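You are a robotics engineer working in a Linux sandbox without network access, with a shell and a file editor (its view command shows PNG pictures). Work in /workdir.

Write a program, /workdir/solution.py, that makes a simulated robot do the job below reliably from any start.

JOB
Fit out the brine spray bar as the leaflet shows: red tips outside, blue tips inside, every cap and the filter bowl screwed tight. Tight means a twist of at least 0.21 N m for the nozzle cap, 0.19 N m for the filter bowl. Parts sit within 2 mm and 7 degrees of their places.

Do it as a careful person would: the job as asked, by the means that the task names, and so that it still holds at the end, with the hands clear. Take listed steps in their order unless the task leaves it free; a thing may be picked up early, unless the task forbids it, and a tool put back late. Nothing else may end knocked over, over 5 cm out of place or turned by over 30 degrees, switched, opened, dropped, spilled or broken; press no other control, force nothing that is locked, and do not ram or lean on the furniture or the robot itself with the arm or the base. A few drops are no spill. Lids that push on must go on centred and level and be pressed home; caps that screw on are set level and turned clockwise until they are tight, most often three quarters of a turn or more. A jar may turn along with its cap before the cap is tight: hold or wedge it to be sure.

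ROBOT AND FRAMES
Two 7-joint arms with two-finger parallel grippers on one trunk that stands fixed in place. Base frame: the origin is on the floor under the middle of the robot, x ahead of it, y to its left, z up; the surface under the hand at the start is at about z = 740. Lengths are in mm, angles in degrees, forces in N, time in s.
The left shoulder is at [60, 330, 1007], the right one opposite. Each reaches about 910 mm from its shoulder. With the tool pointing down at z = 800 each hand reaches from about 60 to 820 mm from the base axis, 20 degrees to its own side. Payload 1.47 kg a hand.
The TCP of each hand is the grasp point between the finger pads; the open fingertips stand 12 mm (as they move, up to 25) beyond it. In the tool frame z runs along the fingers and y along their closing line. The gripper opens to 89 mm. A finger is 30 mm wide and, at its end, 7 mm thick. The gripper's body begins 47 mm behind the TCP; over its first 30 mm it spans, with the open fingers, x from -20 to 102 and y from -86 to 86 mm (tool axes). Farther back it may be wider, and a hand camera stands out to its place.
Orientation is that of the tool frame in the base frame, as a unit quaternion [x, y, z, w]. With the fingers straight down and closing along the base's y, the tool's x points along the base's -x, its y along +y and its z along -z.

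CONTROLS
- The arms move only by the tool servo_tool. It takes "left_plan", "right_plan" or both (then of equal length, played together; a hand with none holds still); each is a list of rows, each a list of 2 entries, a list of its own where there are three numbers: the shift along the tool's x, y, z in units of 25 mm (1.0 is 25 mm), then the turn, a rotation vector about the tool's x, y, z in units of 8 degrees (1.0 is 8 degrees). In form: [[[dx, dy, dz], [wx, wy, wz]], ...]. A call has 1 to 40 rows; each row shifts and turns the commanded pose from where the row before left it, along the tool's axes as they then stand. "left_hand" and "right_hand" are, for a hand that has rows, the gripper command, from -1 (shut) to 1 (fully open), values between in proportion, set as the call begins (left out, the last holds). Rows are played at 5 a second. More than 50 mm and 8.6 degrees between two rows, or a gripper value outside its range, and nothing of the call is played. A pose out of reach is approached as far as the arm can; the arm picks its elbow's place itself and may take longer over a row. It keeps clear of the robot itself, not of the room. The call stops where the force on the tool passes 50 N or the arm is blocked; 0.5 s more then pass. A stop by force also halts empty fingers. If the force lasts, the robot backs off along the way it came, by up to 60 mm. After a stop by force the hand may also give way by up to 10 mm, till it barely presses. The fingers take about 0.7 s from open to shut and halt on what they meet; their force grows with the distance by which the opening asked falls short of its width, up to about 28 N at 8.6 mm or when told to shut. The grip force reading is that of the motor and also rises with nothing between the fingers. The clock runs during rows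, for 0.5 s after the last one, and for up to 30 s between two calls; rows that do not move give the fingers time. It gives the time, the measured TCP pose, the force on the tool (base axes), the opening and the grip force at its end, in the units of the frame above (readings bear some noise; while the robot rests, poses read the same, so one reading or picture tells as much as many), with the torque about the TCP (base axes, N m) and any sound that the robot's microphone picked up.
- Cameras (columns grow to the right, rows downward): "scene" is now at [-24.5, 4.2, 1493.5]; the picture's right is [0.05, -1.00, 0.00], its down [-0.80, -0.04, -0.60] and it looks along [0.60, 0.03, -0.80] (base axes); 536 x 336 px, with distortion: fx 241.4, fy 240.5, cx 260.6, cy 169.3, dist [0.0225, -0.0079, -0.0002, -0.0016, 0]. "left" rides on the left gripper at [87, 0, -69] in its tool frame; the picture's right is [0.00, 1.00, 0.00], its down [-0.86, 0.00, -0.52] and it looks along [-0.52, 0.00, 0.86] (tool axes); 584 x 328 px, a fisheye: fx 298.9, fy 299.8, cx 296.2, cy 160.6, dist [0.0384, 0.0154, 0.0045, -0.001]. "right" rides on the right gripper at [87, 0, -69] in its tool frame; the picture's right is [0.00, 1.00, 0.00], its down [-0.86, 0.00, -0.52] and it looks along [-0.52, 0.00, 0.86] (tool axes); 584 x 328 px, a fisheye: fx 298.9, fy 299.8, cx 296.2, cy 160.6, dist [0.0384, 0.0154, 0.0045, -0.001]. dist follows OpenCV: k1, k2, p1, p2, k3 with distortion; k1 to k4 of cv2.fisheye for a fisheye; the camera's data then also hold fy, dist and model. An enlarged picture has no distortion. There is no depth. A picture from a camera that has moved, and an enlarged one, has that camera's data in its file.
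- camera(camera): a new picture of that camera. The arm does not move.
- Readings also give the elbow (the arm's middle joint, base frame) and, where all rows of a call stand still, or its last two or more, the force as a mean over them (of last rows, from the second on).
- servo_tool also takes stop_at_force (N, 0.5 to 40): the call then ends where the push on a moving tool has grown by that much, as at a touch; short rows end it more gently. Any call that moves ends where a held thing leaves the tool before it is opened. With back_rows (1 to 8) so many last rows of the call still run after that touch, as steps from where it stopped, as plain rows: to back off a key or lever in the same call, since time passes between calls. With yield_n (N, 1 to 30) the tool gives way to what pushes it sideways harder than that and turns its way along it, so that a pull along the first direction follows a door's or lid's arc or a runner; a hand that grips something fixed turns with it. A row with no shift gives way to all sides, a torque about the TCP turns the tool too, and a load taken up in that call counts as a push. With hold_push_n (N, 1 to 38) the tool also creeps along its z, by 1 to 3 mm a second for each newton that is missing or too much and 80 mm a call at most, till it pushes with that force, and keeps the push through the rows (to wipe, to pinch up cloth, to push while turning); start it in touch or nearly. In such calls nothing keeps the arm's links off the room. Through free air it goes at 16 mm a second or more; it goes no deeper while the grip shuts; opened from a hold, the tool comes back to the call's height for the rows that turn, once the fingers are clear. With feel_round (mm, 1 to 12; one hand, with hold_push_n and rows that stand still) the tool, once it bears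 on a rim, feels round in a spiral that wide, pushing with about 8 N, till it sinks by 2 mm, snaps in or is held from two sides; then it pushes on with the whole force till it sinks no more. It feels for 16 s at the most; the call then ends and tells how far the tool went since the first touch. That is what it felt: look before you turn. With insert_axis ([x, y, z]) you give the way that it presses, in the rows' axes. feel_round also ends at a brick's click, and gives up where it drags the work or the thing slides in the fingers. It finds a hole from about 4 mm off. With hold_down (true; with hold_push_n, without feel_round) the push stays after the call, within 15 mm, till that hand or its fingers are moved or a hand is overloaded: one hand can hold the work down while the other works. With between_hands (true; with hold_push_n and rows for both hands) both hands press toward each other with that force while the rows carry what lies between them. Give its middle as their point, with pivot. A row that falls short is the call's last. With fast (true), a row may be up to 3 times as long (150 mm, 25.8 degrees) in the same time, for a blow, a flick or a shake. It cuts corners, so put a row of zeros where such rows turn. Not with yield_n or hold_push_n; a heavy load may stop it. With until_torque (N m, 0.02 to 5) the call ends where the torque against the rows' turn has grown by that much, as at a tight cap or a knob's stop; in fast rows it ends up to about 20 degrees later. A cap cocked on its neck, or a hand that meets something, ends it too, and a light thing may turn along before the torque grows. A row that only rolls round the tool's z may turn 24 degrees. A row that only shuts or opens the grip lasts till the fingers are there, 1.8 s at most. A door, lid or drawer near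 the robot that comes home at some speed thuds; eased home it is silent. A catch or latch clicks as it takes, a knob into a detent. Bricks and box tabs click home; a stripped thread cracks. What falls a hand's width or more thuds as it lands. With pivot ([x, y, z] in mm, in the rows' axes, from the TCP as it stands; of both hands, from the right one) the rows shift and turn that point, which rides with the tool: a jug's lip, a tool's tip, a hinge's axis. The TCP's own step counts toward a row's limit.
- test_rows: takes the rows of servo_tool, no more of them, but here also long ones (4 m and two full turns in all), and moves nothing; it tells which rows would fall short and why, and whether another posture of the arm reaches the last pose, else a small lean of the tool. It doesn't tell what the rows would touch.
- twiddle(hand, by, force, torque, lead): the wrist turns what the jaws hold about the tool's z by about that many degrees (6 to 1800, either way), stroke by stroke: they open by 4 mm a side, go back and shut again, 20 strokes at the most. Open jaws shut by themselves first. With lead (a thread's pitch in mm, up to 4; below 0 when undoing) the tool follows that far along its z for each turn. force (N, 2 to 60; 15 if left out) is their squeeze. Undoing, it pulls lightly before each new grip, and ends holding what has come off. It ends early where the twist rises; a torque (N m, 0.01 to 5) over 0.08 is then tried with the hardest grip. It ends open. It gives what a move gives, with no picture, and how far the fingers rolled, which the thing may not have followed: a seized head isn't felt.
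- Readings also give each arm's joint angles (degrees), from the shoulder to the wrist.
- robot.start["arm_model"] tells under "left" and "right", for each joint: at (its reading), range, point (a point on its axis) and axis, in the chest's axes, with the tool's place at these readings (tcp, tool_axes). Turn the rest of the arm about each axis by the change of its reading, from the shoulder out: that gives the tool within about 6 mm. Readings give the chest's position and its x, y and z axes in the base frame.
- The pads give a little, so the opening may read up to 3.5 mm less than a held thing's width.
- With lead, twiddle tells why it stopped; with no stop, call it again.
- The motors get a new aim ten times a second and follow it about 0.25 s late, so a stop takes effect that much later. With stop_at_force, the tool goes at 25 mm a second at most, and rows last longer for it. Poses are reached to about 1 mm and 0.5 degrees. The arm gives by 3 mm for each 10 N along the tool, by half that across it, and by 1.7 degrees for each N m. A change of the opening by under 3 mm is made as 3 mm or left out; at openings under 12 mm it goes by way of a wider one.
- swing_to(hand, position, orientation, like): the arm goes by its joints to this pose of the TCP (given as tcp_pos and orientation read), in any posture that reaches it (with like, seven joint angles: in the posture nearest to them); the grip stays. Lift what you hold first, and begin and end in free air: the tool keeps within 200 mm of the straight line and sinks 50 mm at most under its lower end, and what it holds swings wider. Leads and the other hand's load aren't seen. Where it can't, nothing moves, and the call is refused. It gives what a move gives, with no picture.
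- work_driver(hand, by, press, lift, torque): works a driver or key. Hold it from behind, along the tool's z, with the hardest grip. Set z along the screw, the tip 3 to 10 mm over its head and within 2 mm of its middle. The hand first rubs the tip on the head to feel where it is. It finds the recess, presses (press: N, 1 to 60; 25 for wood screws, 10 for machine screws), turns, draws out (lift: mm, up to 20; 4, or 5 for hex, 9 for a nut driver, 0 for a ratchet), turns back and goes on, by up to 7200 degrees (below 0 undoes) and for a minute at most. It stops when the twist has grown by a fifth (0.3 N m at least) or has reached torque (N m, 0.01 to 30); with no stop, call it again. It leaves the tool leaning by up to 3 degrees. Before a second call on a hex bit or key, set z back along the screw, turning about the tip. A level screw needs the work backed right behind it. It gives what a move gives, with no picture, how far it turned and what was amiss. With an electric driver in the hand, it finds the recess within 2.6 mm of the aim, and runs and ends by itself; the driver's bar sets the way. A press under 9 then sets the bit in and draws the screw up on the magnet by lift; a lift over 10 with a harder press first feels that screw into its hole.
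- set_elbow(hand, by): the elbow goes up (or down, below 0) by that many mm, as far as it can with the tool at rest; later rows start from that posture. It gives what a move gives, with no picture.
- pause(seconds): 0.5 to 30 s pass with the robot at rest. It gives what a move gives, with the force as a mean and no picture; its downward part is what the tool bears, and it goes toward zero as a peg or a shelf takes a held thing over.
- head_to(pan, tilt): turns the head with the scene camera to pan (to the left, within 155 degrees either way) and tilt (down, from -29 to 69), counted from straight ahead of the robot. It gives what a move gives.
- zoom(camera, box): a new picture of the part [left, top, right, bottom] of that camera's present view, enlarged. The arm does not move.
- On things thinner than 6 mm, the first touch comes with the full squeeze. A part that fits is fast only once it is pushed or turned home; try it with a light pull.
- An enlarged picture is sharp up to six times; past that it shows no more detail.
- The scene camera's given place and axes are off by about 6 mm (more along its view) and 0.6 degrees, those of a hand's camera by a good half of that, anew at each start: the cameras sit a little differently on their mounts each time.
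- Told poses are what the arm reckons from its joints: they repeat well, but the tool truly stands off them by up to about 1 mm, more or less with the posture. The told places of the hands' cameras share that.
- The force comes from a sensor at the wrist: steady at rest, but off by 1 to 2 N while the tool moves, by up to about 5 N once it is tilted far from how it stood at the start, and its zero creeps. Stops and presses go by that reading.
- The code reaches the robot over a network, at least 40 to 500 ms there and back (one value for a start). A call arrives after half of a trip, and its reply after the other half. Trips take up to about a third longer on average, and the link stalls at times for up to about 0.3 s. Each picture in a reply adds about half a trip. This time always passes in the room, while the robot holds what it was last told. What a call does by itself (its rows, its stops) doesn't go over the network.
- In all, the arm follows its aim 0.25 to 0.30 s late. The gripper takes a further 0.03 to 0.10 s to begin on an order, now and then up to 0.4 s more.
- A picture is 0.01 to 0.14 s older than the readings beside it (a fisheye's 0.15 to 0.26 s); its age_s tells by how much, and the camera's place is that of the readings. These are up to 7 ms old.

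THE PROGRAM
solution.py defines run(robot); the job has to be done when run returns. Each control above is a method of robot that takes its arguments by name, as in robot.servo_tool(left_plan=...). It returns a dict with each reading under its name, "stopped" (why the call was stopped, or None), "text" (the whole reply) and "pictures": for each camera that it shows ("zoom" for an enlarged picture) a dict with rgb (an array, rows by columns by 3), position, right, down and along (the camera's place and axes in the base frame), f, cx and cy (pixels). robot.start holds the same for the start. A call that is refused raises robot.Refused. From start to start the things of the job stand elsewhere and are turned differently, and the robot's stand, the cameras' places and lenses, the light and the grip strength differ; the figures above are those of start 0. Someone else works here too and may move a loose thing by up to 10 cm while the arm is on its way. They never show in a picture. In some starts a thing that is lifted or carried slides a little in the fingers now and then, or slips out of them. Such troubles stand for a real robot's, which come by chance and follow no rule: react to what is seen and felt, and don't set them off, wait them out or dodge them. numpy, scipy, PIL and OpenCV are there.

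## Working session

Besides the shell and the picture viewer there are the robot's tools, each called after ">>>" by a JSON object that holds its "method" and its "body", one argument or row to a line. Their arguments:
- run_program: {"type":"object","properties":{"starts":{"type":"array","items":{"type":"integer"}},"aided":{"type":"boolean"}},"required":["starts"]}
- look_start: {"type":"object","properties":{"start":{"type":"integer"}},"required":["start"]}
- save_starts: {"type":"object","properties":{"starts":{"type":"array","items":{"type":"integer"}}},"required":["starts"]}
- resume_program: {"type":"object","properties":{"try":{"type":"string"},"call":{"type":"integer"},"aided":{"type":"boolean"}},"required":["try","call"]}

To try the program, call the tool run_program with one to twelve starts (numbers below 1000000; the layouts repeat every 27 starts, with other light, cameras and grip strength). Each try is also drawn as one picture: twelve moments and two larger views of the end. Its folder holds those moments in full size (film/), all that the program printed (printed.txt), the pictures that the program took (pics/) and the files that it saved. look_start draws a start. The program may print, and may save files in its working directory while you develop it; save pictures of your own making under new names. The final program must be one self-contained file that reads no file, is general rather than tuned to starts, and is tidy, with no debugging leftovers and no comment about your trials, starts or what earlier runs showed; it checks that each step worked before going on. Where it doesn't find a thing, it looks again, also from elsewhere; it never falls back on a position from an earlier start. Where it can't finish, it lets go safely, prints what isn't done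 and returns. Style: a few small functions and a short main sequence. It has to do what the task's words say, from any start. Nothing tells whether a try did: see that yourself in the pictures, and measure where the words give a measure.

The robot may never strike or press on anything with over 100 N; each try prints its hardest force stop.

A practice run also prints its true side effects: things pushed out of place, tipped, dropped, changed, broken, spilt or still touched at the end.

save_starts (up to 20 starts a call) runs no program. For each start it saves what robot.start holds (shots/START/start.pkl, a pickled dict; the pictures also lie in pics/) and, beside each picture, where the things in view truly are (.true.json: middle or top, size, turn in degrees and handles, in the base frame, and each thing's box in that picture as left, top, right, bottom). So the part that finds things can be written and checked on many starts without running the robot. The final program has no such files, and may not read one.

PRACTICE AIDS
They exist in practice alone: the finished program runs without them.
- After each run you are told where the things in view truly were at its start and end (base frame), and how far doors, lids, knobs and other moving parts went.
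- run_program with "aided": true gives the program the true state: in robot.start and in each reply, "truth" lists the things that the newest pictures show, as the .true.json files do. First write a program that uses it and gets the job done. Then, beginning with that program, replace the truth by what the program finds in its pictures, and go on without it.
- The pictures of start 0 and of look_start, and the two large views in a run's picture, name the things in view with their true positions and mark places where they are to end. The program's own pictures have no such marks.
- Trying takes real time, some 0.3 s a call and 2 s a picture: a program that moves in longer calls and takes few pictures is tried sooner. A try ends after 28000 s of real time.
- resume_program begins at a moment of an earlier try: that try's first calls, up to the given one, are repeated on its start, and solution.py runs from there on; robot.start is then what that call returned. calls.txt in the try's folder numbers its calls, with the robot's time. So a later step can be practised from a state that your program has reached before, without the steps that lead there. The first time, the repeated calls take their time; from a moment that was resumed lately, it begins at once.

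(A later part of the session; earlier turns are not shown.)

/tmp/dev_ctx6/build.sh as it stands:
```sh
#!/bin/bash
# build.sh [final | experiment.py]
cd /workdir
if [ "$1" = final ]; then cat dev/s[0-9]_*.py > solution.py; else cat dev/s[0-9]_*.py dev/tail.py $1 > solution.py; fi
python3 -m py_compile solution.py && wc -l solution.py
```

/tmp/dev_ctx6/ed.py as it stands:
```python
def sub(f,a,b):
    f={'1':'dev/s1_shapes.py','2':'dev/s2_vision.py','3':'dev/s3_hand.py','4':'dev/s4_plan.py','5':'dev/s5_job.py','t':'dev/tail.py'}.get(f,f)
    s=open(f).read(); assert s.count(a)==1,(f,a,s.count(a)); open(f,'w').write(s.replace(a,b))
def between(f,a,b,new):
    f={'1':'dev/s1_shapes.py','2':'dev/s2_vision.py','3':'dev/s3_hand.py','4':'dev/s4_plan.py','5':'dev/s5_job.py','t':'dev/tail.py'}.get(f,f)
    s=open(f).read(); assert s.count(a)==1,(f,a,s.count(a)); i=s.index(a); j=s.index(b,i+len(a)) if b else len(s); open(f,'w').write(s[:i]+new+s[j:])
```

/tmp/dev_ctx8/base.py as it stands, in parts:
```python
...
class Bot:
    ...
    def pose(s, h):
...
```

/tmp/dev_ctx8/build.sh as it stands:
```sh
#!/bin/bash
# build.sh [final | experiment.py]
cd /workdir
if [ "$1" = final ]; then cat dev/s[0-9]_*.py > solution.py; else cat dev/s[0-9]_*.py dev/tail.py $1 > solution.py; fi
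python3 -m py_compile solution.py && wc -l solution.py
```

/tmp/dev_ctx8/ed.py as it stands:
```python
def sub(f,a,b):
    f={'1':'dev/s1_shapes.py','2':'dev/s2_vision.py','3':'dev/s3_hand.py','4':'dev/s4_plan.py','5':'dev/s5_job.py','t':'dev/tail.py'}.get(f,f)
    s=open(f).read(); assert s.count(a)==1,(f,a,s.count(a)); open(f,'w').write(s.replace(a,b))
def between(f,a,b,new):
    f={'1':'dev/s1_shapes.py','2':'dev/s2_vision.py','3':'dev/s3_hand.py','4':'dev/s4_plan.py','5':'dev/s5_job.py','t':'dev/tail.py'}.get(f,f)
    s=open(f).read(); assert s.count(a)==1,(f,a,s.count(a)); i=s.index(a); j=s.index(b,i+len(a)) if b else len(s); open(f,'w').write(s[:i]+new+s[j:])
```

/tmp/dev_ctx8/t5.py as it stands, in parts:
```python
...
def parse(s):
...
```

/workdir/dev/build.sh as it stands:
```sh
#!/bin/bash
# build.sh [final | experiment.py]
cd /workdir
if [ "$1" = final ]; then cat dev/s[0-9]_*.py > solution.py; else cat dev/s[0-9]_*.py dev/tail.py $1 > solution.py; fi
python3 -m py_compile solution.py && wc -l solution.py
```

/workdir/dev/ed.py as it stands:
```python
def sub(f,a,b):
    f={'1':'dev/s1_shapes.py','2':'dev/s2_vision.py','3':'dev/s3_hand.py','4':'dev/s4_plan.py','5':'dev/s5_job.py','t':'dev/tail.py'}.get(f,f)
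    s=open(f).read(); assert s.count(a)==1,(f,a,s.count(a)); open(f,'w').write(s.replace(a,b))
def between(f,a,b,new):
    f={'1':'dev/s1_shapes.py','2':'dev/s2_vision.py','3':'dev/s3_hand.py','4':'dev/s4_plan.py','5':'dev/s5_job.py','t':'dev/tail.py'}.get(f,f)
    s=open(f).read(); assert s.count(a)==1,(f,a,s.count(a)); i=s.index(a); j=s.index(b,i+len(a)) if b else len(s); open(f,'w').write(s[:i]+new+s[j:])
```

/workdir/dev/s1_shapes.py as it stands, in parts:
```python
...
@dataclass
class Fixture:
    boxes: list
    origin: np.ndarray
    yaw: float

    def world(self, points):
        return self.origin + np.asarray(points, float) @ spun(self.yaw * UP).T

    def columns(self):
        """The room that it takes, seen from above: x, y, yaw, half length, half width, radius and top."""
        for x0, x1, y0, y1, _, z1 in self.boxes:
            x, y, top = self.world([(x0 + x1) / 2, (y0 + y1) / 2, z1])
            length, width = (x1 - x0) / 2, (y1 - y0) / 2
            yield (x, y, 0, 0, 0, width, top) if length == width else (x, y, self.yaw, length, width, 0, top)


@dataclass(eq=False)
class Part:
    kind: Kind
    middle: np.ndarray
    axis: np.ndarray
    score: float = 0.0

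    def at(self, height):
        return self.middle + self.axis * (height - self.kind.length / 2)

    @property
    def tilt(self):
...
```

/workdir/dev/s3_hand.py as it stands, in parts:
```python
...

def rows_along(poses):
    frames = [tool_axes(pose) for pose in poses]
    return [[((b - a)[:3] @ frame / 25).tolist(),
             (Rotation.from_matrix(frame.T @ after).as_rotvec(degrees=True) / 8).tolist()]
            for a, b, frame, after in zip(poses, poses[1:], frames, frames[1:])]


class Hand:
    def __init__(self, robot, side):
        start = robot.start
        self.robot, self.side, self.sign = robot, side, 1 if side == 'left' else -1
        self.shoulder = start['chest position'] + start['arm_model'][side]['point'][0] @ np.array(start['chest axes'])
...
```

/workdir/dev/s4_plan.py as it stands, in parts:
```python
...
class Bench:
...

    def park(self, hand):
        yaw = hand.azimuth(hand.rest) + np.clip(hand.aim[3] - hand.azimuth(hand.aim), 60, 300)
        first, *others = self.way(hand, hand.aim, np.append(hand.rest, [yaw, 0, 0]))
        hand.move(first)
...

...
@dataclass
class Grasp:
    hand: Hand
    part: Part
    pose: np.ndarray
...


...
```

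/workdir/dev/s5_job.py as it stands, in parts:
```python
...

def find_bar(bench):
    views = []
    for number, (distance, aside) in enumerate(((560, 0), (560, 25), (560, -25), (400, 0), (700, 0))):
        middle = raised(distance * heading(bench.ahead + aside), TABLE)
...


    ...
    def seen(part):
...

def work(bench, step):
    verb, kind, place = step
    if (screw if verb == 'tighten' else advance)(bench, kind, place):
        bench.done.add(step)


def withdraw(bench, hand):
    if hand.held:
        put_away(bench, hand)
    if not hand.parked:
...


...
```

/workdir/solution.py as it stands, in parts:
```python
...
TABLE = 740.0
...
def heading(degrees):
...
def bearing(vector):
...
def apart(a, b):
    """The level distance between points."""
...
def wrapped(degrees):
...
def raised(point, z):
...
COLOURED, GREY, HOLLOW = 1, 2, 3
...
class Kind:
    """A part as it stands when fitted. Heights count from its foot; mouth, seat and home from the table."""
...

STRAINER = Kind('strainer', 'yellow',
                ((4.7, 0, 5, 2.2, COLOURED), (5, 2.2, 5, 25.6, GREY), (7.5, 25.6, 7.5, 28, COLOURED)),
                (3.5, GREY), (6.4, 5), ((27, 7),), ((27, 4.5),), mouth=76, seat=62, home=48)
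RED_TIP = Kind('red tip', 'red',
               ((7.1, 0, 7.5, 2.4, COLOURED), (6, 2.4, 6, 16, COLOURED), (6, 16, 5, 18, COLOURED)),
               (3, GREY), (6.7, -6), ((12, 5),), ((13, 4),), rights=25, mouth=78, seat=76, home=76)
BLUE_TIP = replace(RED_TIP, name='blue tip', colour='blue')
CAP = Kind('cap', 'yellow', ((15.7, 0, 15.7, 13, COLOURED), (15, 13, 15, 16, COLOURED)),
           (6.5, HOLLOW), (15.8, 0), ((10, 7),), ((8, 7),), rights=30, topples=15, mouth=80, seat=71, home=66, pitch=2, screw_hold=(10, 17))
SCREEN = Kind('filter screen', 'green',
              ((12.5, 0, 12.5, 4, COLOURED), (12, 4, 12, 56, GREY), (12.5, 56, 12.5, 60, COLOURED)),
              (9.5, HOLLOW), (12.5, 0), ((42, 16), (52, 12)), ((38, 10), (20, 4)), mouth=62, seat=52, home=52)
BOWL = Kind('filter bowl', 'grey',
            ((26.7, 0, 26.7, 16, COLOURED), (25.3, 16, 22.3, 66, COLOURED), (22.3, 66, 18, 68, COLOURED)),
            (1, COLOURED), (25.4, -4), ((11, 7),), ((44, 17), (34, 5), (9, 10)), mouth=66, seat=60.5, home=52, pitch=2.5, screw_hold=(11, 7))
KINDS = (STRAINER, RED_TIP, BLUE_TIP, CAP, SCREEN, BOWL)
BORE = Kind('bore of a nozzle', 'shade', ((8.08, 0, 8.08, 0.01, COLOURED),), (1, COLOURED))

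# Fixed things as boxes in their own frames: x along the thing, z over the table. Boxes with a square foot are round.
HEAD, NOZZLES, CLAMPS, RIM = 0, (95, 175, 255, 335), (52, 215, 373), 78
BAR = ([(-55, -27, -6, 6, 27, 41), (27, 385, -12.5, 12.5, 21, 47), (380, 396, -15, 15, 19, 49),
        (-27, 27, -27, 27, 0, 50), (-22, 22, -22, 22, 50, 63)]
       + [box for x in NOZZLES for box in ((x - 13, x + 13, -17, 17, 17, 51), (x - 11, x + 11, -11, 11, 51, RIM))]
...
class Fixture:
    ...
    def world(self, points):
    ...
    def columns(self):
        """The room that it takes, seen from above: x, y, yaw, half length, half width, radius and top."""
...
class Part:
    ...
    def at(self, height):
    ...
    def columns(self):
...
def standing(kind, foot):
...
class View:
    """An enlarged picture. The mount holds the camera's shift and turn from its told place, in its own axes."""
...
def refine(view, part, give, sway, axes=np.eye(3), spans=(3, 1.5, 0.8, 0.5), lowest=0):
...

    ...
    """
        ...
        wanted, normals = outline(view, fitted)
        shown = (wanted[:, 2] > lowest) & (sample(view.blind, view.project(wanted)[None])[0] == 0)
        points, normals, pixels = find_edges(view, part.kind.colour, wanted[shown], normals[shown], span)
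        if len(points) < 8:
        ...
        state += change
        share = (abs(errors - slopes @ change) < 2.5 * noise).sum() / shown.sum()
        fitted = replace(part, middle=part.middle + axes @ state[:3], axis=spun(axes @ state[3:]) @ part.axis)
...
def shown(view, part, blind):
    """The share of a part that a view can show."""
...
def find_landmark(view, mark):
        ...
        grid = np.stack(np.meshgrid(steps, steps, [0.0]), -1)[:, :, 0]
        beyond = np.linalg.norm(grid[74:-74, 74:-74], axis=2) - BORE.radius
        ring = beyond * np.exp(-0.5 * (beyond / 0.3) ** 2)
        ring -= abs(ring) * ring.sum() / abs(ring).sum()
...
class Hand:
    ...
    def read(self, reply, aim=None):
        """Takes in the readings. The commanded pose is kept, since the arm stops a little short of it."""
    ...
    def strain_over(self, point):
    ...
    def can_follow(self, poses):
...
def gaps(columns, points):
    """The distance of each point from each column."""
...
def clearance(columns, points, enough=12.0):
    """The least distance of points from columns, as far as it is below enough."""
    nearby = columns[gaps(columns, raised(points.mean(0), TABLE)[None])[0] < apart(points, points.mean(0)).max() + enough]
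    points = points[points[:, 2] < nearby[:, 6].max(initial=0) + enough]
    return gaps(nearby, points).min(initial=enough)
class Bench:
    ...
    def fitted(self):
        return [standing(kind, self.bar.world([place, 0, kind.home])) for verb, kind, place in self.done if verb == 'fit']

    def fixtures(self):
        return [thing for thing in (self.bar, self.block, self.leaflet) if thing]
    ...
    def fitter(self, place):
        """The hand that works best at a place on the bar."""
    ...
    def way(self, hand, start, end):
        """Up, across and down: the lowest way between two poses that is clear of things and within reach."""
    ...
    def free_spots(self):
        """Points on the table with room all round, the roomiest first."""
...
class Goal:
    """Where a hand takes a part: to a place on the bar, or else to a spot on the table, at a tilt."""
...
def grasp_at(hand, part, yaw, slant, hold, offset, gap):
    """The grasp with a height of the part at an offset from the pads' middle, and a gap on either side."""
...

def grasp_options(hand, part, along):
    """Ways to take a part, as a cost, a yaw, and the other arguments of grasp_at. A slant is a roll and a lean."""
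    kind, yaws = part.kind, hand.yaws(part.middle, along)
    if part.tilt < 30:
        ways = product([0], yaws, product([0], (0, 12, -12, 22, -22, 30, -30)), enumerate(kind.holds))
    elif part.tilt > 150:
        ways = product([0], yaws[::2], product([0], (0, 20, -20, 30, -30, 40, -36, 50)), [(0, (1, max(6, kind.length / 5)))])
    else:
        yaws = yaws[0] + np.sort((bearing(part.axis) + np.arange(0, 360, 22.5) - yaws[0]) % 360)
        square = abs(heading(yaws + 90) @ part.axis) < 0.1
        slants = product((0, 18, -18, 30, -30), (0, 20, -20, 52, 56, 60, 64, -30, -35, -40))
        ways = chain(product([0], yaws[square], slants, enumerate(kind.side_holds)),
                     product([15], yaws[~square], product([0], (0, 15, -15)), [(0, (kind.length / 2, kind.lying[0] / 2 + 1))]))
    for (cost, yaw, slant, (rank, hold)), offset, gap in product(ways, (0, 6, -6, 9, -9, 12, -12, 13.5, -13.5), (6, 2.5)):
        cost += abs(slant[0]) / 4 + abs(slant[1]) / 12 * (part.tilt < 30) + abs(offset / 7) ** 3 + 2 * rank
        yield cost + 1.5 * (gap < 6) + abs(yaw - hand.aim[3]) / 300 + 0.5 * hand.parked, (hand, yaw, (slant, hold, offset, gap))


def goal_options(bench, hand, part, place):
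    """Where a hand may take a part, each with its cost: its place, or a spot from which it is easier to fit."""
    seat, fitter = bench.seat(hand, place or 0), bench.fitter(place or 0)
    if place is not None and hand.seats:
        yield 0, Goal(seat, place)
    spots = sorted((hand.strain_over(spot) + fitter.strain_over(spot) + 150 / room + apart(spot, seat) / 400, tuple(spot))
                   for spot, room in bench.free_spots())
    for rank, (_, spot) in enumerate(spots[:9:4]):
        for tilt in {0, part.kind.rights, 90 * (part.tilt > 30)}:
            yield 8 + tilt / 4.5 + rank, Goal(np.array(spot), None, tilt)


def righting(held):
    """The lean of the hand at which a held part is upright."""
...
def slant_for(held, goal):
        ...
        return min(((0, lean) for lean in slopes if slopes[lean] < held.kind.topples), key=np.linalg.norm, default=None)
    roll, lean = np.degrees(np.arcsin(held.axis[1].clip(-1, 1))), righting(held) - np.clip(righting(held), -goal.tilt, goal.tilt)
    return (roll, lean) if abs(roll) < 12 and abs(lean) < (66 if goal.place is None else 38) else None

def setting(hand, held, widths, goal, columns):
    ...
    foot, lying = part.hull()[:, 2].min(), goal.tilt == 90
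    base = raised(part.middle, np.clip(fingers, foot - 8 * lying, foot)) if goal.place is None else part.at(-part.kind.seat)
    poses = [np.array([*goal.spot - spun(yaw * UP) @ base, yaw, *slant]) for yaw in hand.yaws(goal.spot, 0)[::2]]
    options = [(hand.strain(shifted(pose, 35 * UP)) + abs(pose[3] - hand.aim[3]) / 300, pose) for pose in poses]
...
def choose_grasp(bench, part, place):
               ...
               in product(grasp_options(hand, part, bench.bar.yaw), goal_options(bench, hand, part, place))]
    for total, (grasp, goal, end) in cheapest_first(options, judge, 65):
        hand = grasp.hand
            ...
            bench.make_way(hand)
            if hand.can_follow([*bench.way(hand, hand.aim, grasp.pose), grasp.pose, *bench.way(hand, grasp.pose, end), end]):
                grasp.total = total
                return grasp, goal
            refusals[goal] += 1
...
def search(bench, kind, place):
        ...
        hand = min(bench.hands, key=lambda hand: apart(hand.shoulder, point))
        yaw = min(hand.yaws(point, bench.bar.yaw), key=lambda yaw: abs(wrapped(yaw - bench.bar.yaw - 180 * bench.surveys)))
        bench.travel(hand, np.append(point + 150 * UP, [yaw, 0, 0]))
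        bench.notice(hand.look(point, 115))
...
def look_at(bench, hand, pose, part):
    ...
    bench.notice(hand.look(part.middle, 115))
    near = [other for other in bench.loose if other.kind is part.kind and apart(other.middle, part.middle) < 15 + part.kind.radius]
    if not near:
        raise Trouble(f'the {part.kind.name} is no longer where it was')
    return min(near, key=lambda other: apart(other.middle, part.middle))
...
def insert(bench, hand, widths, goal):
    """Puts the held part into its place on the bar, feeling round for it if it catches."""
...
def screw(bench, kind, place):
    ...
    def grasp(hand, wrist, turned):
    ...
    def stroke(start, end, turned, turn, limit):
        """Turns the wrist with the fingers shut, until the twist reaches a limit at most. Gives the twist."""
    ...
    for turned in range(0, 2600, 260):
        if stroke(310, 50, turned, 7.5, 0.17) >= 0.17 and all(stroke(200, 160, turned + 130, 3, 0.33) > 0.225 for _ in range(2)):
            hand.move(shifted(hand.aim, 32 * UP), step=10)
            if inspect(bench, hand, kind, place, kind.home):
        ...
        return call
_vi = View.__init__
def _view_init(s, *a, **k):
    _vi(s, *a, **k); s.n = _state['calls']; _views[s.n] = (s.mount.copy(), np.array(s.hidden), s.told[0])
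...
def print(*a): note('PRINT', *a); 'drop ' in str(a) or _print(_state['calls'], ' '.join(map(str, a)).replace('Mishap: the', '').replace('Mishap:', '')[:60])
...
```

```bash
cd /workdir; python3 - <<'E'
import sys; sys.path.insert(0,'dev')
from ed import *
sub('4',"for total, (grasp, goal, end) in cheapest_first(options, judge, 65):","for _, (grasp, goal, end) in cheapest_first(options, judge, 65):")
sub('4',"                grasp.total = total\n","")
W='''
_cf = cheapest_first
def cheapest_first(*a):
    for total, r in _cf(*a):
        if isinstance(r, tuple) and isinstance(r[0], Grasp): r[0].total = total
        yield total, r
'''
open('dev/lib.py','a').write(W)
sub('t',"_vi = View.__init__\n",W[1:]+"_vi = View.__init__\n")
E
dev/build.sh final; python3 -m pyflakes solution.py 2>&1 | head; python3 -m pycodestyle --version 2>&1 | head -1; awk 'length>120 {print FILENAME": "FNR": "length}' dev/s[1-5]_*.py | wc -l; python3 - <<'E'
import ast,re,collections
src=open('/workdir/solution.py').read(); t=ast.parse(src)
names=collections.Counter(re.findall(r'[A-Za-z_]\w*',re.sub(r'""".*?"""|#.*?\n','\n',src,flags=re.S)))
print('once:',[n for n in ast.walk(t) if 0], sorted({(n.name if isinstance(n,(ast.FunctionDef,ast.ClassDef)) else n.id if isinstance(n,ast.Name) else n.attr if isinstance(n,ast.Attribute) else n.arg) for n in ast.walk(t) if (isinstance(n,(ast.FunctionDef,ast.ClassDef,ast.arg)) or isinstance(n,(ast.Name,ast.Attribute)) and isinstance(n.ctx,ast.Store))} & {k for k,v in names.items() if v==1}))
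for f in ast.walk(t):
    if isinstance(f,ast.FunctionDef):
        st={n.id for n in ast.walk(f) if isinstance(n,ast.Name) and isinstance(n.ctx,ast.Store)}|{a.arg for a in f.args.args}; ld={n.id for n in ast.walk(f) if isinstance(n,ast.Name) and isinstance(n.ctx,ast.Load)}
        if st-ld-{'_','self'}: print(f.name,st-ld-{'_','self'})
fs=[(f.end_lineno-f.lineno+1,f.name) for f in ast.walk(t) if isinstance(f,ast.FunctionDef)]
print(len(fs),sorted(fs)[::-1][:16])
top={n.name for n in t.body if isinstance(n,ast.FunctionDef)}
for f in ast.walk(t):
    if isinstance(f,ast.FunctionDef):
        st={n.id for n in ast.walk(f) if isinstance(n,ast.Name) and isinstance(n.ctx,ast.Store)}|{a.arg for a in f.args.args}
        if st&top: print('shadow',f.name,st&top)
E
awk 'length>120 {print FILENAME": "FNR": "length}' dev/s[1-5]_*.py | tr '\n' ' ' | sed 's/dev\///g; s/_[a-z]*.py//g'
```

```text
1464 solution.py
python3.13: No module named pyflakes
python3.13: No module named pycodestyle
15
once: [] ['run']
146 [(34, 'choose_grasp'), (31, 'choose_drag'), (29, 'screw'), (29, 'detect'), (27, 'take'), (26, 'way'), (25, 'refine'), (24, 'outline'), (23, 'advance'), (22, 'inspect'), (22, 'adjust'), (21, 'find_edges'), (20, 'setting'), (20, 'locate'), (17, 'sight_landmarks'), (16, 'grasp_options')]
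shadow refine {'shown'}
shadow find_landmark {'beyond'}
s1: 108: 140 s1: 114: 141 s4: 18: 122 s4: 35: 122 s4: 196: 125 s4: 202: 127 s4: 203: 122 s4: 205: 128 s4: 213: 122 s4: 230: 129 s4: 250: 124 s4: 287: 125 s5: 49: 123 s5: 109: 131 s5: 298: 129 
```

```bash
cd /workdir; rm -rf /tmp/dev_ctx9; cp -r dev /tmp/dev_ctx9; python3 - <<'E'
import sys; sys.path.insert(0,'dev')
from ed import *
between('1',"STRAINER = Kind(","KINDS = (",'''STRAINER = Kind('strainer', 'yellow',
                pieces=((4.7, 0, 5, 2.2, COLOURED), (5, 2.2, 5, 25.6, GREY), (7.5, 25.6, 7.5, 28, COLOURED)),
                disc=(3.5, GREY), lying=(6.4, 5), holds=((27, 7),), side_holds=((27, 4.5),),
                mouth=76, seat=62, home=48)
RED_TIP = Kind('red tip', 'red',
               pieces=((7.1, 0, 7.5, 2.4, COLOURED), (6, 2.4, 6, 16, COLOURED), (6, 16, 5, 18, COLOURED)),
               disc=(3, GREY), lying=(6.7, -6), holds=((12, 5),), side_holds=((13, 4),),
               rights=25, mouth=78, seat=76, home=76)
BLUE_TIP = replace(RED_TIP, name='blue tip', colour='blue')
CAP = Kind('cap', 'yellow',
           pieces=((15.7, 0, 15.7, 13, COLOURED), (15, 13, 15, 16, COLOURED)),
           disc=(6.5, HOLLOW), lying=(15.8, 0), holds=((10, 7),), side_holds=((8, 7),),
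           rights=30, topples=15, mouth=80, seat=71, home=66, pitch=2, screw_hold=(10, 17))
SCREEN = Kind('filter screen', 'green',
              pieces=((12.5, 0, 12.5, 4, COLOURED), (12, 4, 12, 56, GREY), (12.5, 56, 12.5, 60, COLOURED)),
              disc=(9.5, HOLLOW), lying=(12.5, 0), holds=((42, 16), (52, 12)), side_holds=((38, 10), (20, 4)),
              mouth=62, seat=52, home=52)
BOWL = Kind('filter bowl', 'grey',
            pieces=((26.7, 0, 26.7, 16, COLOURED), (25.3, 16, 22.3, 66, COLOURED), (22.3, 66, 18, 68, COLOURED)),
            disc=(1, COLOURED), lying=(25.4, -4), holds=((11, 7),), side_holds=((44, 17), (34, 5), (9, 10)),
            mouth=66, seat=60.5, home=52, pitch=2.5, screw_hold=(11, 7))
''')
sub('1',"""BORE = Kind('bore of a nozzle', 'shade', ((8.08, 0, 8.08, 0.01, COLOURED),), (1, COLOURED))""","""BORE = Kind('bore of a nozzle', 'shade', pieces=((8.08, 0, 8.08, 0.01, COLOURED),), disc=(1, COLOURED))""")
sub('2',"shown = (wanted[:, 2] > lowest)","visible = (wanted[:, 2] > lowest)")
sub('2',"wanted[shown], normals[shown], span)","wanted[visible], normals[visible], span)")
sub('2',"/ shown.sum()","/ visible.sum()")
sub('2',"""        beyond = np.linalg.norm(grid[74:-74, 74:-74], axis=2) - BORE.radius
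        ring = beyond * np.exp(-0.5 * (beyond / 0.3) ** 2)""","""        outside = np.linalg.norm(grid[74:-74, 74:-74], axis=2) - BORE.radius
        ring = outside * np.exp(-0.5 * (outside / 0.3) ** 2)""")
sub('4',"""    nearby = columns[gaps(columns, raised(points.mean(0), TABLE)[None])[0] < apart(points, points.mean(0)).max() + enough]
""","""    middle = raised(points.mean(0), TABLE)
    nearby = columns[gaps(columns, middle[None])[0] < apart(points, middle).max() + enough]
""")
sub('4',"""        return [standing(kind, self.bar.world([place, 0, kind.home])) for verb, kind, place in self.done if verb == 'fit']
""","""        return [standing(kind, self.bar.world([place, 0, kind.home]))
                for verb, kind, place in self.done if verb == 'fit']
""")
between('4',"def grasp_options(","def goal_options(",'''def grasp_options(hand, part, along):
    """Ways to take a part, as a cost, a yaw, and the other arguments of grasp_at. A slant is a roll and a lean."""
    kind, yaws = part.kind, hand.yaws(part.middle, along)
    if part.tilt < 30:
        ways = product([0], yaws, product([0], (0, 12, -12, 22, -22, 30, -30)), enumerate(kind.holds))
    elif part.tilt > 150:
        slants = product([0], (0, 20, -20, 30, -30, 40, -36, 50))
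        ways = product([0], yaws[::2], slants, enumerate([(1, max(6, kind.length / 5))]))
    else:
        yaws = yaws[0] + np.sort((bearing(part.axis) + np.arange(0, 360, 22.5) - yaws[0]) % 360)
        square, round_middle = abs(heading(yaws + 90) @ part.axis) < 0.1, (kind.length / 2, kind.lying[0] / 2 + 1)
        slants = product((0, 18, -18, 30, -30), (0, 20, -20, 52, 56, 60, 64, -30, -35, -40))
        ways = chain(product([0], yaws[square], slants, enumerate(kind.side_holds)),
                     product([15], yaws[~square], product([0], (0, 15, -15)), enumerate([round_middle])))
    offsets = 0, 6, -6, 9, -9, 12, -12, 13.5, -13.5
    for (cost, yaw, slant, (rank, hold)), offset, gap in product(ways, offsets, (6, 2.5)):
        cost += abs(slant[0]) / 4 + abs(slant[1]) / 12 * (part.tilt < 30) + abs(offset / 7) ** 3 + 2 * rank
        cost += 1.5 * (gap < 6) + abs(yaw - hand.aim[3]) / 300 + 0.5 * hand.parked
        yield cost, (hand, yaw, (slant, hold, offset, gap))


''')
sub('4',"""    spots = sorted((hand.strain_over(spot) + fitter.strain_over(spot) + 150 / room + apart(spot, seat) / 400, tuple(spot))
                   for spot, room in bench.free_spots())
    for rank, (_, spot) in enumerate(spots[:9:4]):
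        for tilt in {0, part.kind.rights, 90 * (part.tilt > 30)}:
            yield 8 + tilt / 4.5 + rank, Goal(np.array(spot), None, tilt)
""","""    spots = [(hand.strain_over(spot) + fitter.strain_over(spot) + 150 / room + apart(spot, seat) / 400, tuple(spot))
             for spot, room in bench.free_spots()]
    for rank, (_, spot) in enumerate(sorted(spots)[:9:4]):
        for tilt in {0, part.kind.rights, 90 * (part.tilt > 30)}:
            yield 8 + tilt / 4.5 + rank, Goal(np.array(spot), None, tilt)
""")
sub('4',"""    roll, lean = np.degrees(np.arcsin(held.axis[1].clip(-1, 1))), righting(held) - np.clip(righting(held), -goal.tilt, goal.tilt)
""","""    roll = np.degrees(np.arcsin(held.axis[1].clip(-1, 1)))
    lean = righting(held) - np.clip(righting(held), -goal.tilt, goal.tilt)
""")
sub('4',"""    base = raised(part.middle, np.clip(fingers, foot - 8 * lying, foot)) if goal.place is None else part.at(-part.kind.seat)
""","""    on_table = raised(part.middle, np.clip(fingers, foot - 8 * lying, foot))
    base = on_table if goal.place is None else part.at(-part.kind.seat)
""")
sub('4',"""            if hand.can_follow([*bench.way(hand, hand.aim, grasp.pose), grasp.pose, *bench.way(hand, grasp.pose, end), end]):
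""","""            there, onward = bench.way(hand, hand.aim, grasp.pose), bench.way(hand, grasp.pose, end)
            if hand.can_follow([*there, grasp.pose, *onward, end]):
""")
sub('5',"""        yaw = min(hand.yaws(point, bench.bar.yaw), key=lambda yaw: abs(wrapped(yaw - bench.bar.yaw - 180 * bench.surveys)))
""","""        wanted = bench.bar.yaw + 180 * bench.surveys
        yaw = min(hand.yaws(point, wanted), key=lambda yaw: abs(wrapped(yaw - wanted)))
""")
sub('5',"""    near = [other for other in bench.loose if other.kind is part.kind and apart(other.middle, part.middle) < 15 + part.kind.radius]
""","""    near = [other for other in bench.loose
            if other.kind is part.kind and apart(other.middle, part.middle) < 15 + part.kind.radius]
""")
sub('5',"""        if stroke(310, 50, turned, 7.5, 0.17) >= 0.17 and all(stroke(200, 160, turned + 130, 3, 0.33) > 0.225 for _ in range(2)):
""","""        snug = stroke(310, 50, turned, 7.5, 0.17) >= 0.17
        if snug and all(stroke(200, 160, turned + 130, 3, 0.33) > 0.225 for _ in range(2)):
""")
E
dev/build.sh final; awk 'length>120 {print FILENAME": "FNR": "length}' dev/s[1-5]_*.py; python3 - <<'E'
import ast
t=ast.parse(open('/workdir/solution.py').read())
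print([f.name for f in ast.walk(t) if isinstance(f,(ast.FunctionDef,ast.ClassDef)) and not ast.get_docstring(f) and f.end_lineno-f.lineno>=4])
E
```

```text
1481 solution.py
['Fixture', 'Part', 'rows_along', 'Hand', 'Grasp', 'find_bar', 'withdraw', 'run', '__init__', 'misfit', '__init__', 'can_follow', '__init__', 'park', 'judge', 'taking', 'judge', 'pinch', 'judge', 'across', 'faults']
```

```bash
cd /workdir; python3 - <<'E'
import sys; sys.path.insert(0,'dev')
from ed import *
sub('1',"class Fixture:\n","class Fixture:\n    \"\"\"A fixed thing, as it stands on the table.\"\"\"\n")
sub('1',"class Part:\n","class Part:\n    \"\"\"A part of a kind in a pose. Its axis runs from its foot to its top; the score is how well it was seen.\"\"\"\n")
sub('3',"def rows_along(poses):\n","def rows_along(poses):\n    \"\"\"The rows of servo_tool that lead from each pose to the next.\"\"\"\n")
sub('3',"class Hand:\n","class Hand:\n    \"\"\"One arm with its gripper and camera, the part that it holds, and the nozzles' seats as it has measured them.\"\"\"\n\n")
sub('4',"class Grasp:\n","class Grasp:\n    \"\"\"How a hand takes a part. It is blind where something hides the part from the hand's camera.\"\"\"\n")
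sub('4',"    def park(self, hand):\n","    def park(self, hand):\n        \"\"\"Takes a hand to its rest, high up at its own side.\"\"\"\n")
sub('5',"def find_bar(bench):\n","def find_bar(bench):\n    \"\"\"Surveys one stretch of the table after another until the bar shows.\"\"\"\n")
sub('5',"def withdraw(bench, hand):\n","def withdraw(bench, hand):\n    \"\"\"Empties a hand and takes it clear of the work.\"\"\"\n")
sub('5',"def work(bench, step):\n","def work(bench, step):\n    \"\"\"Makes one move on a step, and ticks the step off if that ends it.\"\"\"\n")
E
awk 'length>120 {print FILENAME": "FNR": "length}' dev/s[1-5]_*.py; dev/build.sh; export OMP_NUM_THREADS=1; timeout 300 python3 dev/t8.py 0 16
```

```text
1591 solution.py
0 st st st st(r0l0,x-14)[19] re re bl bl ca ca ca ca fi(r0l-30,x-9)> fi(r0l12,x-2) fi 26s
16 st st(r0l-12,x-3) st(r0l12,x-3) st re(r0l0,x-6) re bl(r0l-12,x1) bl ca ca(r0l-12,x6) ca(r0l30,x-10) ca fi(r0l0,x-19)[33]_(r0l-30,x-9)> fi(r0l0,x6) fi 20s
```

>>> {"method": "run_program", "body": {
  "starts": [35,33,43,27,28,29,30,31]
}}

```text
start 35: the program ran to its end; ended at 1380 s after 738 calls; force stops 0; side effects: none; picture: runs/037_start35/film.png
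truly, at the start (base frame, mm): tip strainer middle [513.0, 43.0, 754.0], turned -92.0 degrees; red spray tip middle [690.0, -317.0, 749.0], turned 18.0 degrees; tip strainer middle [820.0, 146.0, 754.0], turned 4.0 degrees; blue spray tip middle [579.0, -413.0, 749.0], turned -12.0 degrees; tip strainer middle [532.0, 168.0, 754.0], turned -146.0 degrees; blue spray tip middle [771.0, -77.0, 749.0], turned 64.0 degrees; tip strainer middle [645.0, -28.0, 754.0], turned 22.0 degrees; red spray tip middle [758.0, -408.0, 749.0], turned -155.0 degrees; filter screen middle [579.0, -51.0, 770.0], turned 134.0 degrees; nozzle cap middle [607.0, 346.0, 748.0], turned -158.0 degrees; nozzle cap middle [552.0, 321.0, 748.0], turned -169.0 degrees; nozzle cap middle [646.0, -157.0, 748.0], turned 142.0 degrees; nozzle cap middle [747.0, -292.0, 748.0], turned -93.0 degrees; filter bowl middle [528.0, -144.0, 765.0], turned 162.0 degrees; strainer block middle [590.0, 120.0, 749.0], turned -90.0 degrees
truly, at the end (base frame, mm): tip strainer middle [700.0, -136.0, 802.0], turned -92.0 degrees; red spray tip middle [701.0, 25.0, 824.0], turned -14.0 degrees; tip strainer middle [700.0, -55.0, 802.0], turned 9.0 degrees; blue spray tip middle [700.0, -135.0, 825.0], turned -19.0 degrees; tip strainer middle [700.0, 25.0, 802.0], turned -146.0 degrees; tip strainer middle [700.0, -215.0, 802.0], turned 14.0 degrees; red spray tip middle [700.0, -215.0, 825.0], turned -163.0 degrees; filter screen middle [700.0, 119.0, 822.0], turned 98.0 degrees; nozzle cap middle [700.0, 25.0, 814.0], turned -32.0 degrees; nozzle cap middle [700.0, -55.0, 814.0], turned 17.0 degrees; nozzle cap middle [700.0, -135.0, 814.0], turned -90.0 degrees; nozzle cap middle [700.0, -215.0, 814.0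], turned 55.0 degrees; filter bowl middle [700.0, 120.0, 826.0], turned 2.0 degrees

start 33: the program ran to its end; ended at 3135 s after 1448 calls; force stops 0; side effects: none; picture: runs/037_start33/film.png
truly, at the start (base frame, mm): tip strainer middle [750.0, 178.0, 754.0], turned 27.0 degrees; red spray tip middle [708.0, -311.0, 749.0], turned 138.0 degrees; tip strainer middle [655.0, 5.0, 754.0], turned -58.0 degrees; blue spray tip middle [596.0, -30.0, 749.0], turned -42.0 degrees; tip strainer middle [640.0, 413.0, 754.0], turned 45.0 degrees; tip strainer middle [652.0, -139.0, 754.0], turned 153.0 degrees; red spray tip middle [579.0, -316.0, 749.0], turned -167.0 degrees; filter screen middle [624.0, -189.0, 770.0], turned -106.0 degrees; nozzle cap middle [671.0, 188.0, 748.0], turned 19.0 degrees; nozzle cap middle [498.0, -38.0, 748.0], turned 153.0 degrees; nozzle cap middle [586.0, -86.0, 748.0], turned -83.0 degrees; nozzle cap middle [539.0, -152.0, 748.0], turned 66.0 degrees; filter bowl middle [505.0, 180.0, 765.0], turned 12.0 degrees; strainer block middle [590.0, 120.0, 749.0], turned -90.0 degrees
truly, at the end (base frame, mm): tip strainer middle [700.0, -136.0, 802.0], turned -65.0 degrees; red spray tip middle [708.0, -311.0, 749.0], turned 138.0 degrees; tip strainer middle [700.0, -215.0, 802.0], turned -62.0 degrees; blue spray tip middle [596.0, -30.0, 749.0], turned -42.0 degrees; tip strainer middle [700.0, 25.0, 802.0], turned 143.0 degrees; blue spray tip middle [500.0, 40.0, 749.0], turned -166.0 degrees; tip strainer middle [699.0, -56.0, 802.0], turned 148.0 degrees; red spray tip middle [579.0, -316.0, 749.0], turned -167.0 degrees; filter screen middle [624.0, -189.0, 770.0], turned -106.0 degrees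; nozzle cap middle [671.0, 188.0, 748.0], turned 19.0 degrees; nozzle cap middle [498.0, -38.0, 748.0], turned 153.0 degrees; nozzle cap middle [586.0, -86.0, 748.0], turned -83.0 degrees; nozzle cap middle [539.0, -152.0, 748.0], turned 66.0 degrees; filter bowl middle [505.0, 180.0, 765.0], turned 12.0 degrees
197  strainer does not sit in its place.
257 re is no room to set the strainer down.
388  strainer does not sit in its place.
462  no strainer was found.
539  no strainer was found.
615  no strainer was found.
692  no strainer was found.
769  no strainer was found.
848  no strainer was found.
926  no strainer was found.
1006  no strainer was found.
1082  no strainer was found.
1160  no strainer was found.
1224  no way was found to take the strainer.
1258  no way was found to take the strainer.
1334  no strainer was found.
1414  no strainer was found.
1448 Not done: fit strainer, fit red tip, fit red tip, fit blue t

start 43: the program ran to its end; ended at 1954 s after 911 calls; force stops 0; side effects: none; picture: runs/037_start43/film.png
truly, at the start (base frame, mm): tip strainer middle [690.0, 461.0, 754.0], turned -15.0 degrees; red spray tip middle [743.0, 262.0, 749.0], turned -177.0 degrees; tip strainer middle [749.0, 107.0, 754.0], turned 7.0 degrees; blue spray tip middle [628.0, -92.0, 749.0], turned -39.0 degrees; tip strainer middle [475.0, 55.0, 754.0], turned 60.0 degrees; blue spray tip middle [625.0, -298.0, 749.0], turned -49.0 degrees; tip strainer middle [763.0, 322.0, 754.0], turned 153.0 degrees; red spray tip middle [533.0, -153.0, 749.0], turned 98.0 degrees; filter screen middle [655.0, 53.0, 770.0], turned -29.0 degrees; nozzle cap middle [629.0, 527.0, 748.0], turned 17.0 degrees; nozzle cap middle [763.0, 386.0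, 748.0], turned 54.0 degrees; nozzle cap middle [840.0, -147.0, 748.0], turned -178.0 degrees; nozzle cap middle [596.0, -201.0, 748.0], turned 93.0 degrees; filter bowl middle [671.0, 290.0, 765.0], turned 70.0 degrees; strainer block middle [590.0, 220.0, 749.0], turned -90.0 degrees
truly, at the end (base frame, mm): tip strainer middle [700.0, 124.0, 802.0], turned 0.0 degrees; red spray tip middle [700.0, 125.0, 825.0], turned -174.0 degrees; blue spray tip middle [700.0, 44.0, 825.0], turned -49.0 degrees; tip strainer middle [700.0, -36.0, 802.0], turned -6.0 degrees; blue spray tip middle [700.0, -36.0, 825.0], turned 38.0 degrees; tip strainer middle [700.0, 44.0, 802.0], turned -148.0 degrees; red spray tip middle [700.0, -115.0, 825.0], turned 100.0 degrees; filter screen middle [701.0, 220.0, 822.0], turned -39.0 degrees; nozzle cap middle [700.0, 125.0, 814.0], turned -177.0 degrees; nozzle cap middle [700.0, 45.0, 814.0], turned -131.0 degrees; nozzle cap middle [700.0, -35.0, 814.0], turned -51.0 degrees; nozzle cap middle [700.0, -115.0, 814.0], turned -9.0 degrees; filter bowl middle [700.0, 220.0, 826.0], turned -105.0 degrees
384  blue tip slipped out of the fingers.

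start 27: the program ran to its end; ended at 1560 s after 799 calls; force stops 0; side effects: none; picture: runs/037_start27/film.png
truly, at the start (base frame, mm): tip strainer middle [635.0, 181.0, 754.0], turned 34.0 degrees; red spray tip middle [379.0, 20.0, 749.0], turned 159.0 degrees; tip strainer middle [662.0, 4.0, 754.0], turned -173.0 degrees; blue spray tip middle [468.0, -294.0, 749.0], turned -24.0 degrees; tip strainer middle [580.0, -23.0, 754.0], turned -102.0 degrees; blue spray tip middle [420.0, 6.0, 749.0], turned -18.0 degrees; tip strainer middle [515.0, -2.0, 754.0], turned -176.0 degrees; red spray tip middle [373.0, -152.0, 749.0], turned 180.0 degrees; filter screen middle [680.0, -55.0, 770.0], turned 82.0 degrees; nozzle cap middle [412.0, 195.0, 748.0], turned -174.0 degrees; nozzle cap middle [582.0, 281.0, 748.0], turned -59.0 degrees; nozzle cap middle [646.0, -205.0, 748.0], turned 155.0 degrees; nozzle cap middle [396.0, -202.0, 748.0], turned 135.0 degrees; filter bowl middle [486.0, 343.0, 765.0], turned -37.0 degrees; strainer block middle [490.0, 120.0, 749.0], turned -90.0 degrees
truly, at the end (base frame, mm): tip strainer middle [600.0, -215.0, 802.0], turned 15.0 degrees; red spray tip middle [600.0, 25.0, 825.0], turned 167.0 degrees; tip strainer middle [600.0, 24.0, 802.0], turned -169.0 degrees; blue spray tip middle [600.0, -135.0, 825.0], turned -36.0 degrees; tip strainer middle [600.0, -135.0, 802.0], turned -146.0 degrees; blue spray tip middle [600.0, -55.0, 825.0], turned -21.0 degrees; tip strainer middle [600.0, -55.0, 802.0], turned -180.0 degrees; red spray tip middle [600.0, -215.0, 825.0], turned -175.0 degrees; filter screen middle [601.0, 120.0, 822.0], turned 121.0 degrees; nozzle cap middle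 [600.0, -55.0, 814.0], turned 16.0 degrees; nozzle cap middle [600.0, 25.0, 814.0], turned 106.0 degrees; nozzle cap middle [600.0, -215.0, 814.0], turned 24.0 degrees; nozzle cap middle [600.0, -135.0, 814.0], turned 0.0 degrees; filter bowl middle [600.0, 120.0, 826.0], turned 115.0 degrees

start 28: the program ran to its end; ended at 1579 s after 801 calls; force stops 0; side effects: none; picture: runs/037_start28/film.png
truly, at the start (base frame, mm): tip strainer middle [540.0, 299.0, 754.0], turned 165.0 degrees; red spray tip middle [569.0, -284.0, 749.0], turned 118.0 degrees; tip strainer middle [421.0, 57.0, 754.0], turned 48.0 degrees; blue spray tip middle [646.0, -429.0, 749.0], turned 135.0 degrees; tip strainer middle [642.0, -107.0, 754.0], turned -122.0 degrees; blue spray tip middle [538.0, -17.0, 749.0], turned 111.0 degrees; tip strainer middle [747.0, 346.0, 754.0], turned -146.0 degrees; red spray tip middle [539.0, 58.0, 749.0], turned 109.0 degrees; filter screen middle [634.0, 15.0, 770.0], turned 131.0 degrees; nozzle cap middle [567.0, 212.0, 748.0], turned 7.0 degrees; nozzle cap middle [426.0, 221.0, 748.0], turned 66.0 degrees; nozzle cap middle [399.0, -59.0, 748.0], turned 27.0 degrees; nozzle cap middle [499.0, -97.0, 748.0], turned -101.0 degrees; filter bowl middle [623.0, 307.0, 765.0], turned -47.0 degrees; strainer block middle [490.0, 170.0, 749.0], turned -90.0 degrees
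truly, at the end (base frame, mm): tip strainer middle [600.0, 75.0, 802.0], turned 170.0 degrees; red spray tip middle [600.0, -165.0, 824.0], turned 97.0 degrees; tip strainer middle [600.0, -165.0, 802.0], turned 37.0 degrees; blue spray tip middle [600.0, -85.0, 825.0], turned 125.0 degrees; blue spray tip middle [600.0, -5.0, 825.0], turned 102.0 degrees; tip strainer middle [599.0, -5.0, 802.0], turned -139.0 degrees; red spray tip middle [600.0, 75.0, 825.0], turned 105.0 degrees; filter screen middle [600.0, 170.0, 822.0], turned 153.0 degrees; nozzle cap middle [600.0, -5.0, 814.0], turned -165.0 degrees; nozzle cap middle [600.0, 75.0, 814.0], turned -104.0 degrees; nozzle cap middle [600.0, -85.0, 814.0], turned -157.0 degrees; nozzle cap middle [600.0, -165.0, 814.0], turned 73.0 degrees; filter bowl middle [600.0, 170.0, 826.0], turned 103.0 degrees

start 29: the program ran to its end; ended at 1550 s after 838 calls; force stops 0; side effects: none; picture: runs/037_start29/film.png
truly, at the start (base frame, mm): tip strainer middle [460.0, 189.0, 754.0], turned -37.0 degrees; red spray tip middle [598.0, -393.0, 749.0], turned 166.0 degrees; tip strainer middle [542.0, -122.0, 754.0], turned -123.0 degrees; blue spray tip middle [614.0, 161.0, 749.0], turned -151.0 degrees; tip strainer middle [440.0, -142.0, 754.0], turned -127.0 degrees; blue spray tip middle [638.0, -315.0, 749.0], turned 115.0 degrees; tip strainer middle [700.0, -151.0, 754.0], turned 112.0 degrees; red spray tip middle [485.0, -257.0, 749.0], turned -125.0 degrees; filter screen middle [606.0, -44.0, 770.0], turned 101.0 degrees; nozzle cap middle [761.0, 232.0, 748.0], turned -7.0 degrees; nozzle cap middle [505.0, 292.0, 748.0], turned 131.0 degrees; nozzle cap middle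 [650.0, -378.0, 748.0], turned -74.0 degrees; nozzle cap middle [594.0, -156.0, 748.0], turned 111.0 degrees; filter bowl middle [596.0, 354.0, 765.0], turned 49.0 degrees; strainer block middle [540.0, 120.0, 749.0], turned -90.0 degrees
truly, at the end (base frame, mm): tip strainer middle [650.0, 25.0, 802.0], turned -33.0 degrees; red spray tip middle [650.0, -215.0, 824.0], turned 154.0 degrees; tip strainer middle [650.0, -55.0, 802.0], turned -122.0 degrees; blue spray tip middle [650.0, -136.0, 825.0], turned -176.0 degrees; tip strainer middle [650.0, -135.0, 802.0], turned -133.0 degrees; blue spray tip middle [650.0, -56.0, 825.0], turned 123.0 degrees; tip strainer middle [651.0, -215.0, 802.0], turned 60.0 degrees; red spray tip middle [650.0, 24.0, 825.0], turned -127.0 degrees; filter screen middle [651.0, 120.0, 822.0], turned 91.0 degrees; nozzle cap middle [650.0, -55.0, 814.0], turned -165.0 degrees; nozzle cap middle [650.0, 25.0, 814.0], turned -38.0 degrees; nozzle cap middle [650.0, -215.0, 814.0], turned -179.0 degrees; nozzle cap middle [650.0, -135.0, 814.0], turned -159.0 degrees; filter bowl middle [650.0, 120.0, 826.0], turned -138.0 degrees
215  strainer is not between the fingers.

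start 30: the program ran to its end; ended at 1699 s after 855 calls; force stops 0; side effects: none; picture: runs/037_start30/film.png
truly, at the start (base frame, mm): tip strainer middle [585.0, 266.0, 754.0], turned 27.0 degrees; red spray tip middle [681.0, -266.0, 749.0], turned 89.0 degrees; tip strainer middle [673.0, 88.0, 754.0], turned -43.0 degrees; blue spray tip middle [683.0, -363.0, 749.0], turned -176.0 degrees; tip strainer middle [366.0, 73.0, 754.0], turned -142.0 degrees; tip strainer middle [531.0, -112.0, 754.0], turned -100.0 degrees; red spray tip middle [490.0, -392.0, 749.0], turned -159.0 degrees; filter screen middle [562.0, 92.0, 770.0], turned 93.0 degrees; nozzle cap middle [553.0, 145.0, 748.0], turned -69.0 degrees; nozzle cap middle [599.0, 220.0, 748.0], turned 11.0 degrees; nozzle cap middle [424.0, -269.0, 748.0], turned 77.0 degrees; nozzle cap middle [515.0, -277.0, 748.0], turned 13.0 degrees; filter bowl middle [464.0, -171.0, 765.0], turned 102.0 degrees; strainer block middle [490.0, 70.0, 749.0], turned -90.0 degrees
truly, at the end (base frame, mm): tip strainer middle [600.0, -25.0, 802.0], turned 32.0 degrees; red spray tip middle [600.0, -25.0, 825.0], turned 70.0 degrees; tip strainer middle [601.0, -185.0, 802.0], turned -13.0 degrees; blue spray tip middle [600.0, -105.0, 825.0], turned 169.0 degrees; tip strainer middle [600.0, -265.0, 802.0], turned -160.0 degrees; blue spray tip middle [600.0, -186.0, 825.0], turned 170.0 degrees; tip strainer middle [600.0, -105.0, 802.0], turned -120.0 degrees; red spray tip middle [600.0, -265.0, 825.0], turned -164.0 degrees; filter screen middle [600.0, 70.0, 822.0], turned 103.0 degrees; nozzle cap middle [600.0, -105.0, 814.0], turned 16.0 degrees; nozzle cap middle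 [600.0, -25.0, 814.0], turned -170.0 degrees; nozzle cap middle [600.0, -185.0, 814.0], turned -62.0 degrees; nozzle cap middle [600.0, -265.0, 814.0], turned -166.0 degrees; filter bowl middle [600.0, 70.0, 826.0], turned -169.0 degrees
229  fingers did not shut on the strainer.
496  cap is not between the fingers.

start 31: the program ran to its end; ended at 1885 s after 848 calls; force stops 0; side effects: none; picture: runs/037_start31/film.png
truly, at the start (base frame, mm): tip strainer middle [395.0, 24.0, 754.0], turned -49.0 degrees; red spray tip middle [275.0, -282.0, 749.0], turned -43.0 degrees; tip strainer middle [423.0, 139.0, 754.0], turned -39.0 degrees; blue spray tip middle [412.0, -85.0, 749.0], turned 150.0 degrees; tip strainer middle [352.0, 152.0, 754.0], turned 161.0 degrees; blue spray tip middle [419.0, -121.0, 749.0], turned -1.0 degrees; tip strainer middle [495.0, -302.0, 754.0], turned 142.0 degrees; red spray tip middle [242.0, -30.0, 749.0], turned 110.0 degrees; filter screen middle [420.0, 81.0, 770.0], turned 48.0 degrees; nozzle cap middle [308.0, -198.0, 748.0], turned -127.0 degrees; nozzle cap middle [548.0, 65.0, 748.0], turned -66.0 degrees; nozzle cap middle [232.0, -335.0, 748.0], turned 123.0 degrees; nozzle cap middle [325.0, -271.0, 748.0], turned 100.0 degrees; filter bowl middle [235.0, -105.0, 765.0], turned 108.0 degrees; strainer block middle [340.0, 20.0, 749.0], turned -90.0 degrees; leaflet middle [673.0, -256.0, 873.0], turned -100.0 degrees
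truly, at the end (base frame, mm): tip strainer middle [450.0, -235.0, 802.0], turned -61.0 degrees; red spray tip middle [450.0, -316.0, 825.0], turned -165.0 degrees; tip strainer middle [450.0, -156.0, 802.0], turned -53.0 degrees; blue spray tip middle [450.0, -155.0, 825.0], turned 112.0 degrees; tip strainer middle [450.0, -75.0, 802.0], turned 162.0 degrees; blue spray tip middle [450.0, -235.0, 825.0], turned -64.0 degrees; tip strainer middle [450.0, -315.0, 802.0], turned 139.0 degrees; red spray tip middle [450.0, -75.0, 825.0], turned 99.0 degrees; filter screen middle [450.0, 20.0, 822.0], turned 48.0 degrees; nozzle cap middle [450.0, -155.0, 814.0], turned -50.0 degrees; nozzle cap middle [450.0, -75.0, 814.0], turned 108.0 degrees; nozzle cap middle [450.0, -315.0, 814.0], turned -161.0 degrees; nozzle cap middle [450.0, -235.0, 814.0], turned 5.0 degrees; filter bowl middle [450.0, 20.0, 826.0], turned -95.0 degrees
218  strainer is not between the fingers.
327  red tip is not between the fingers.
```

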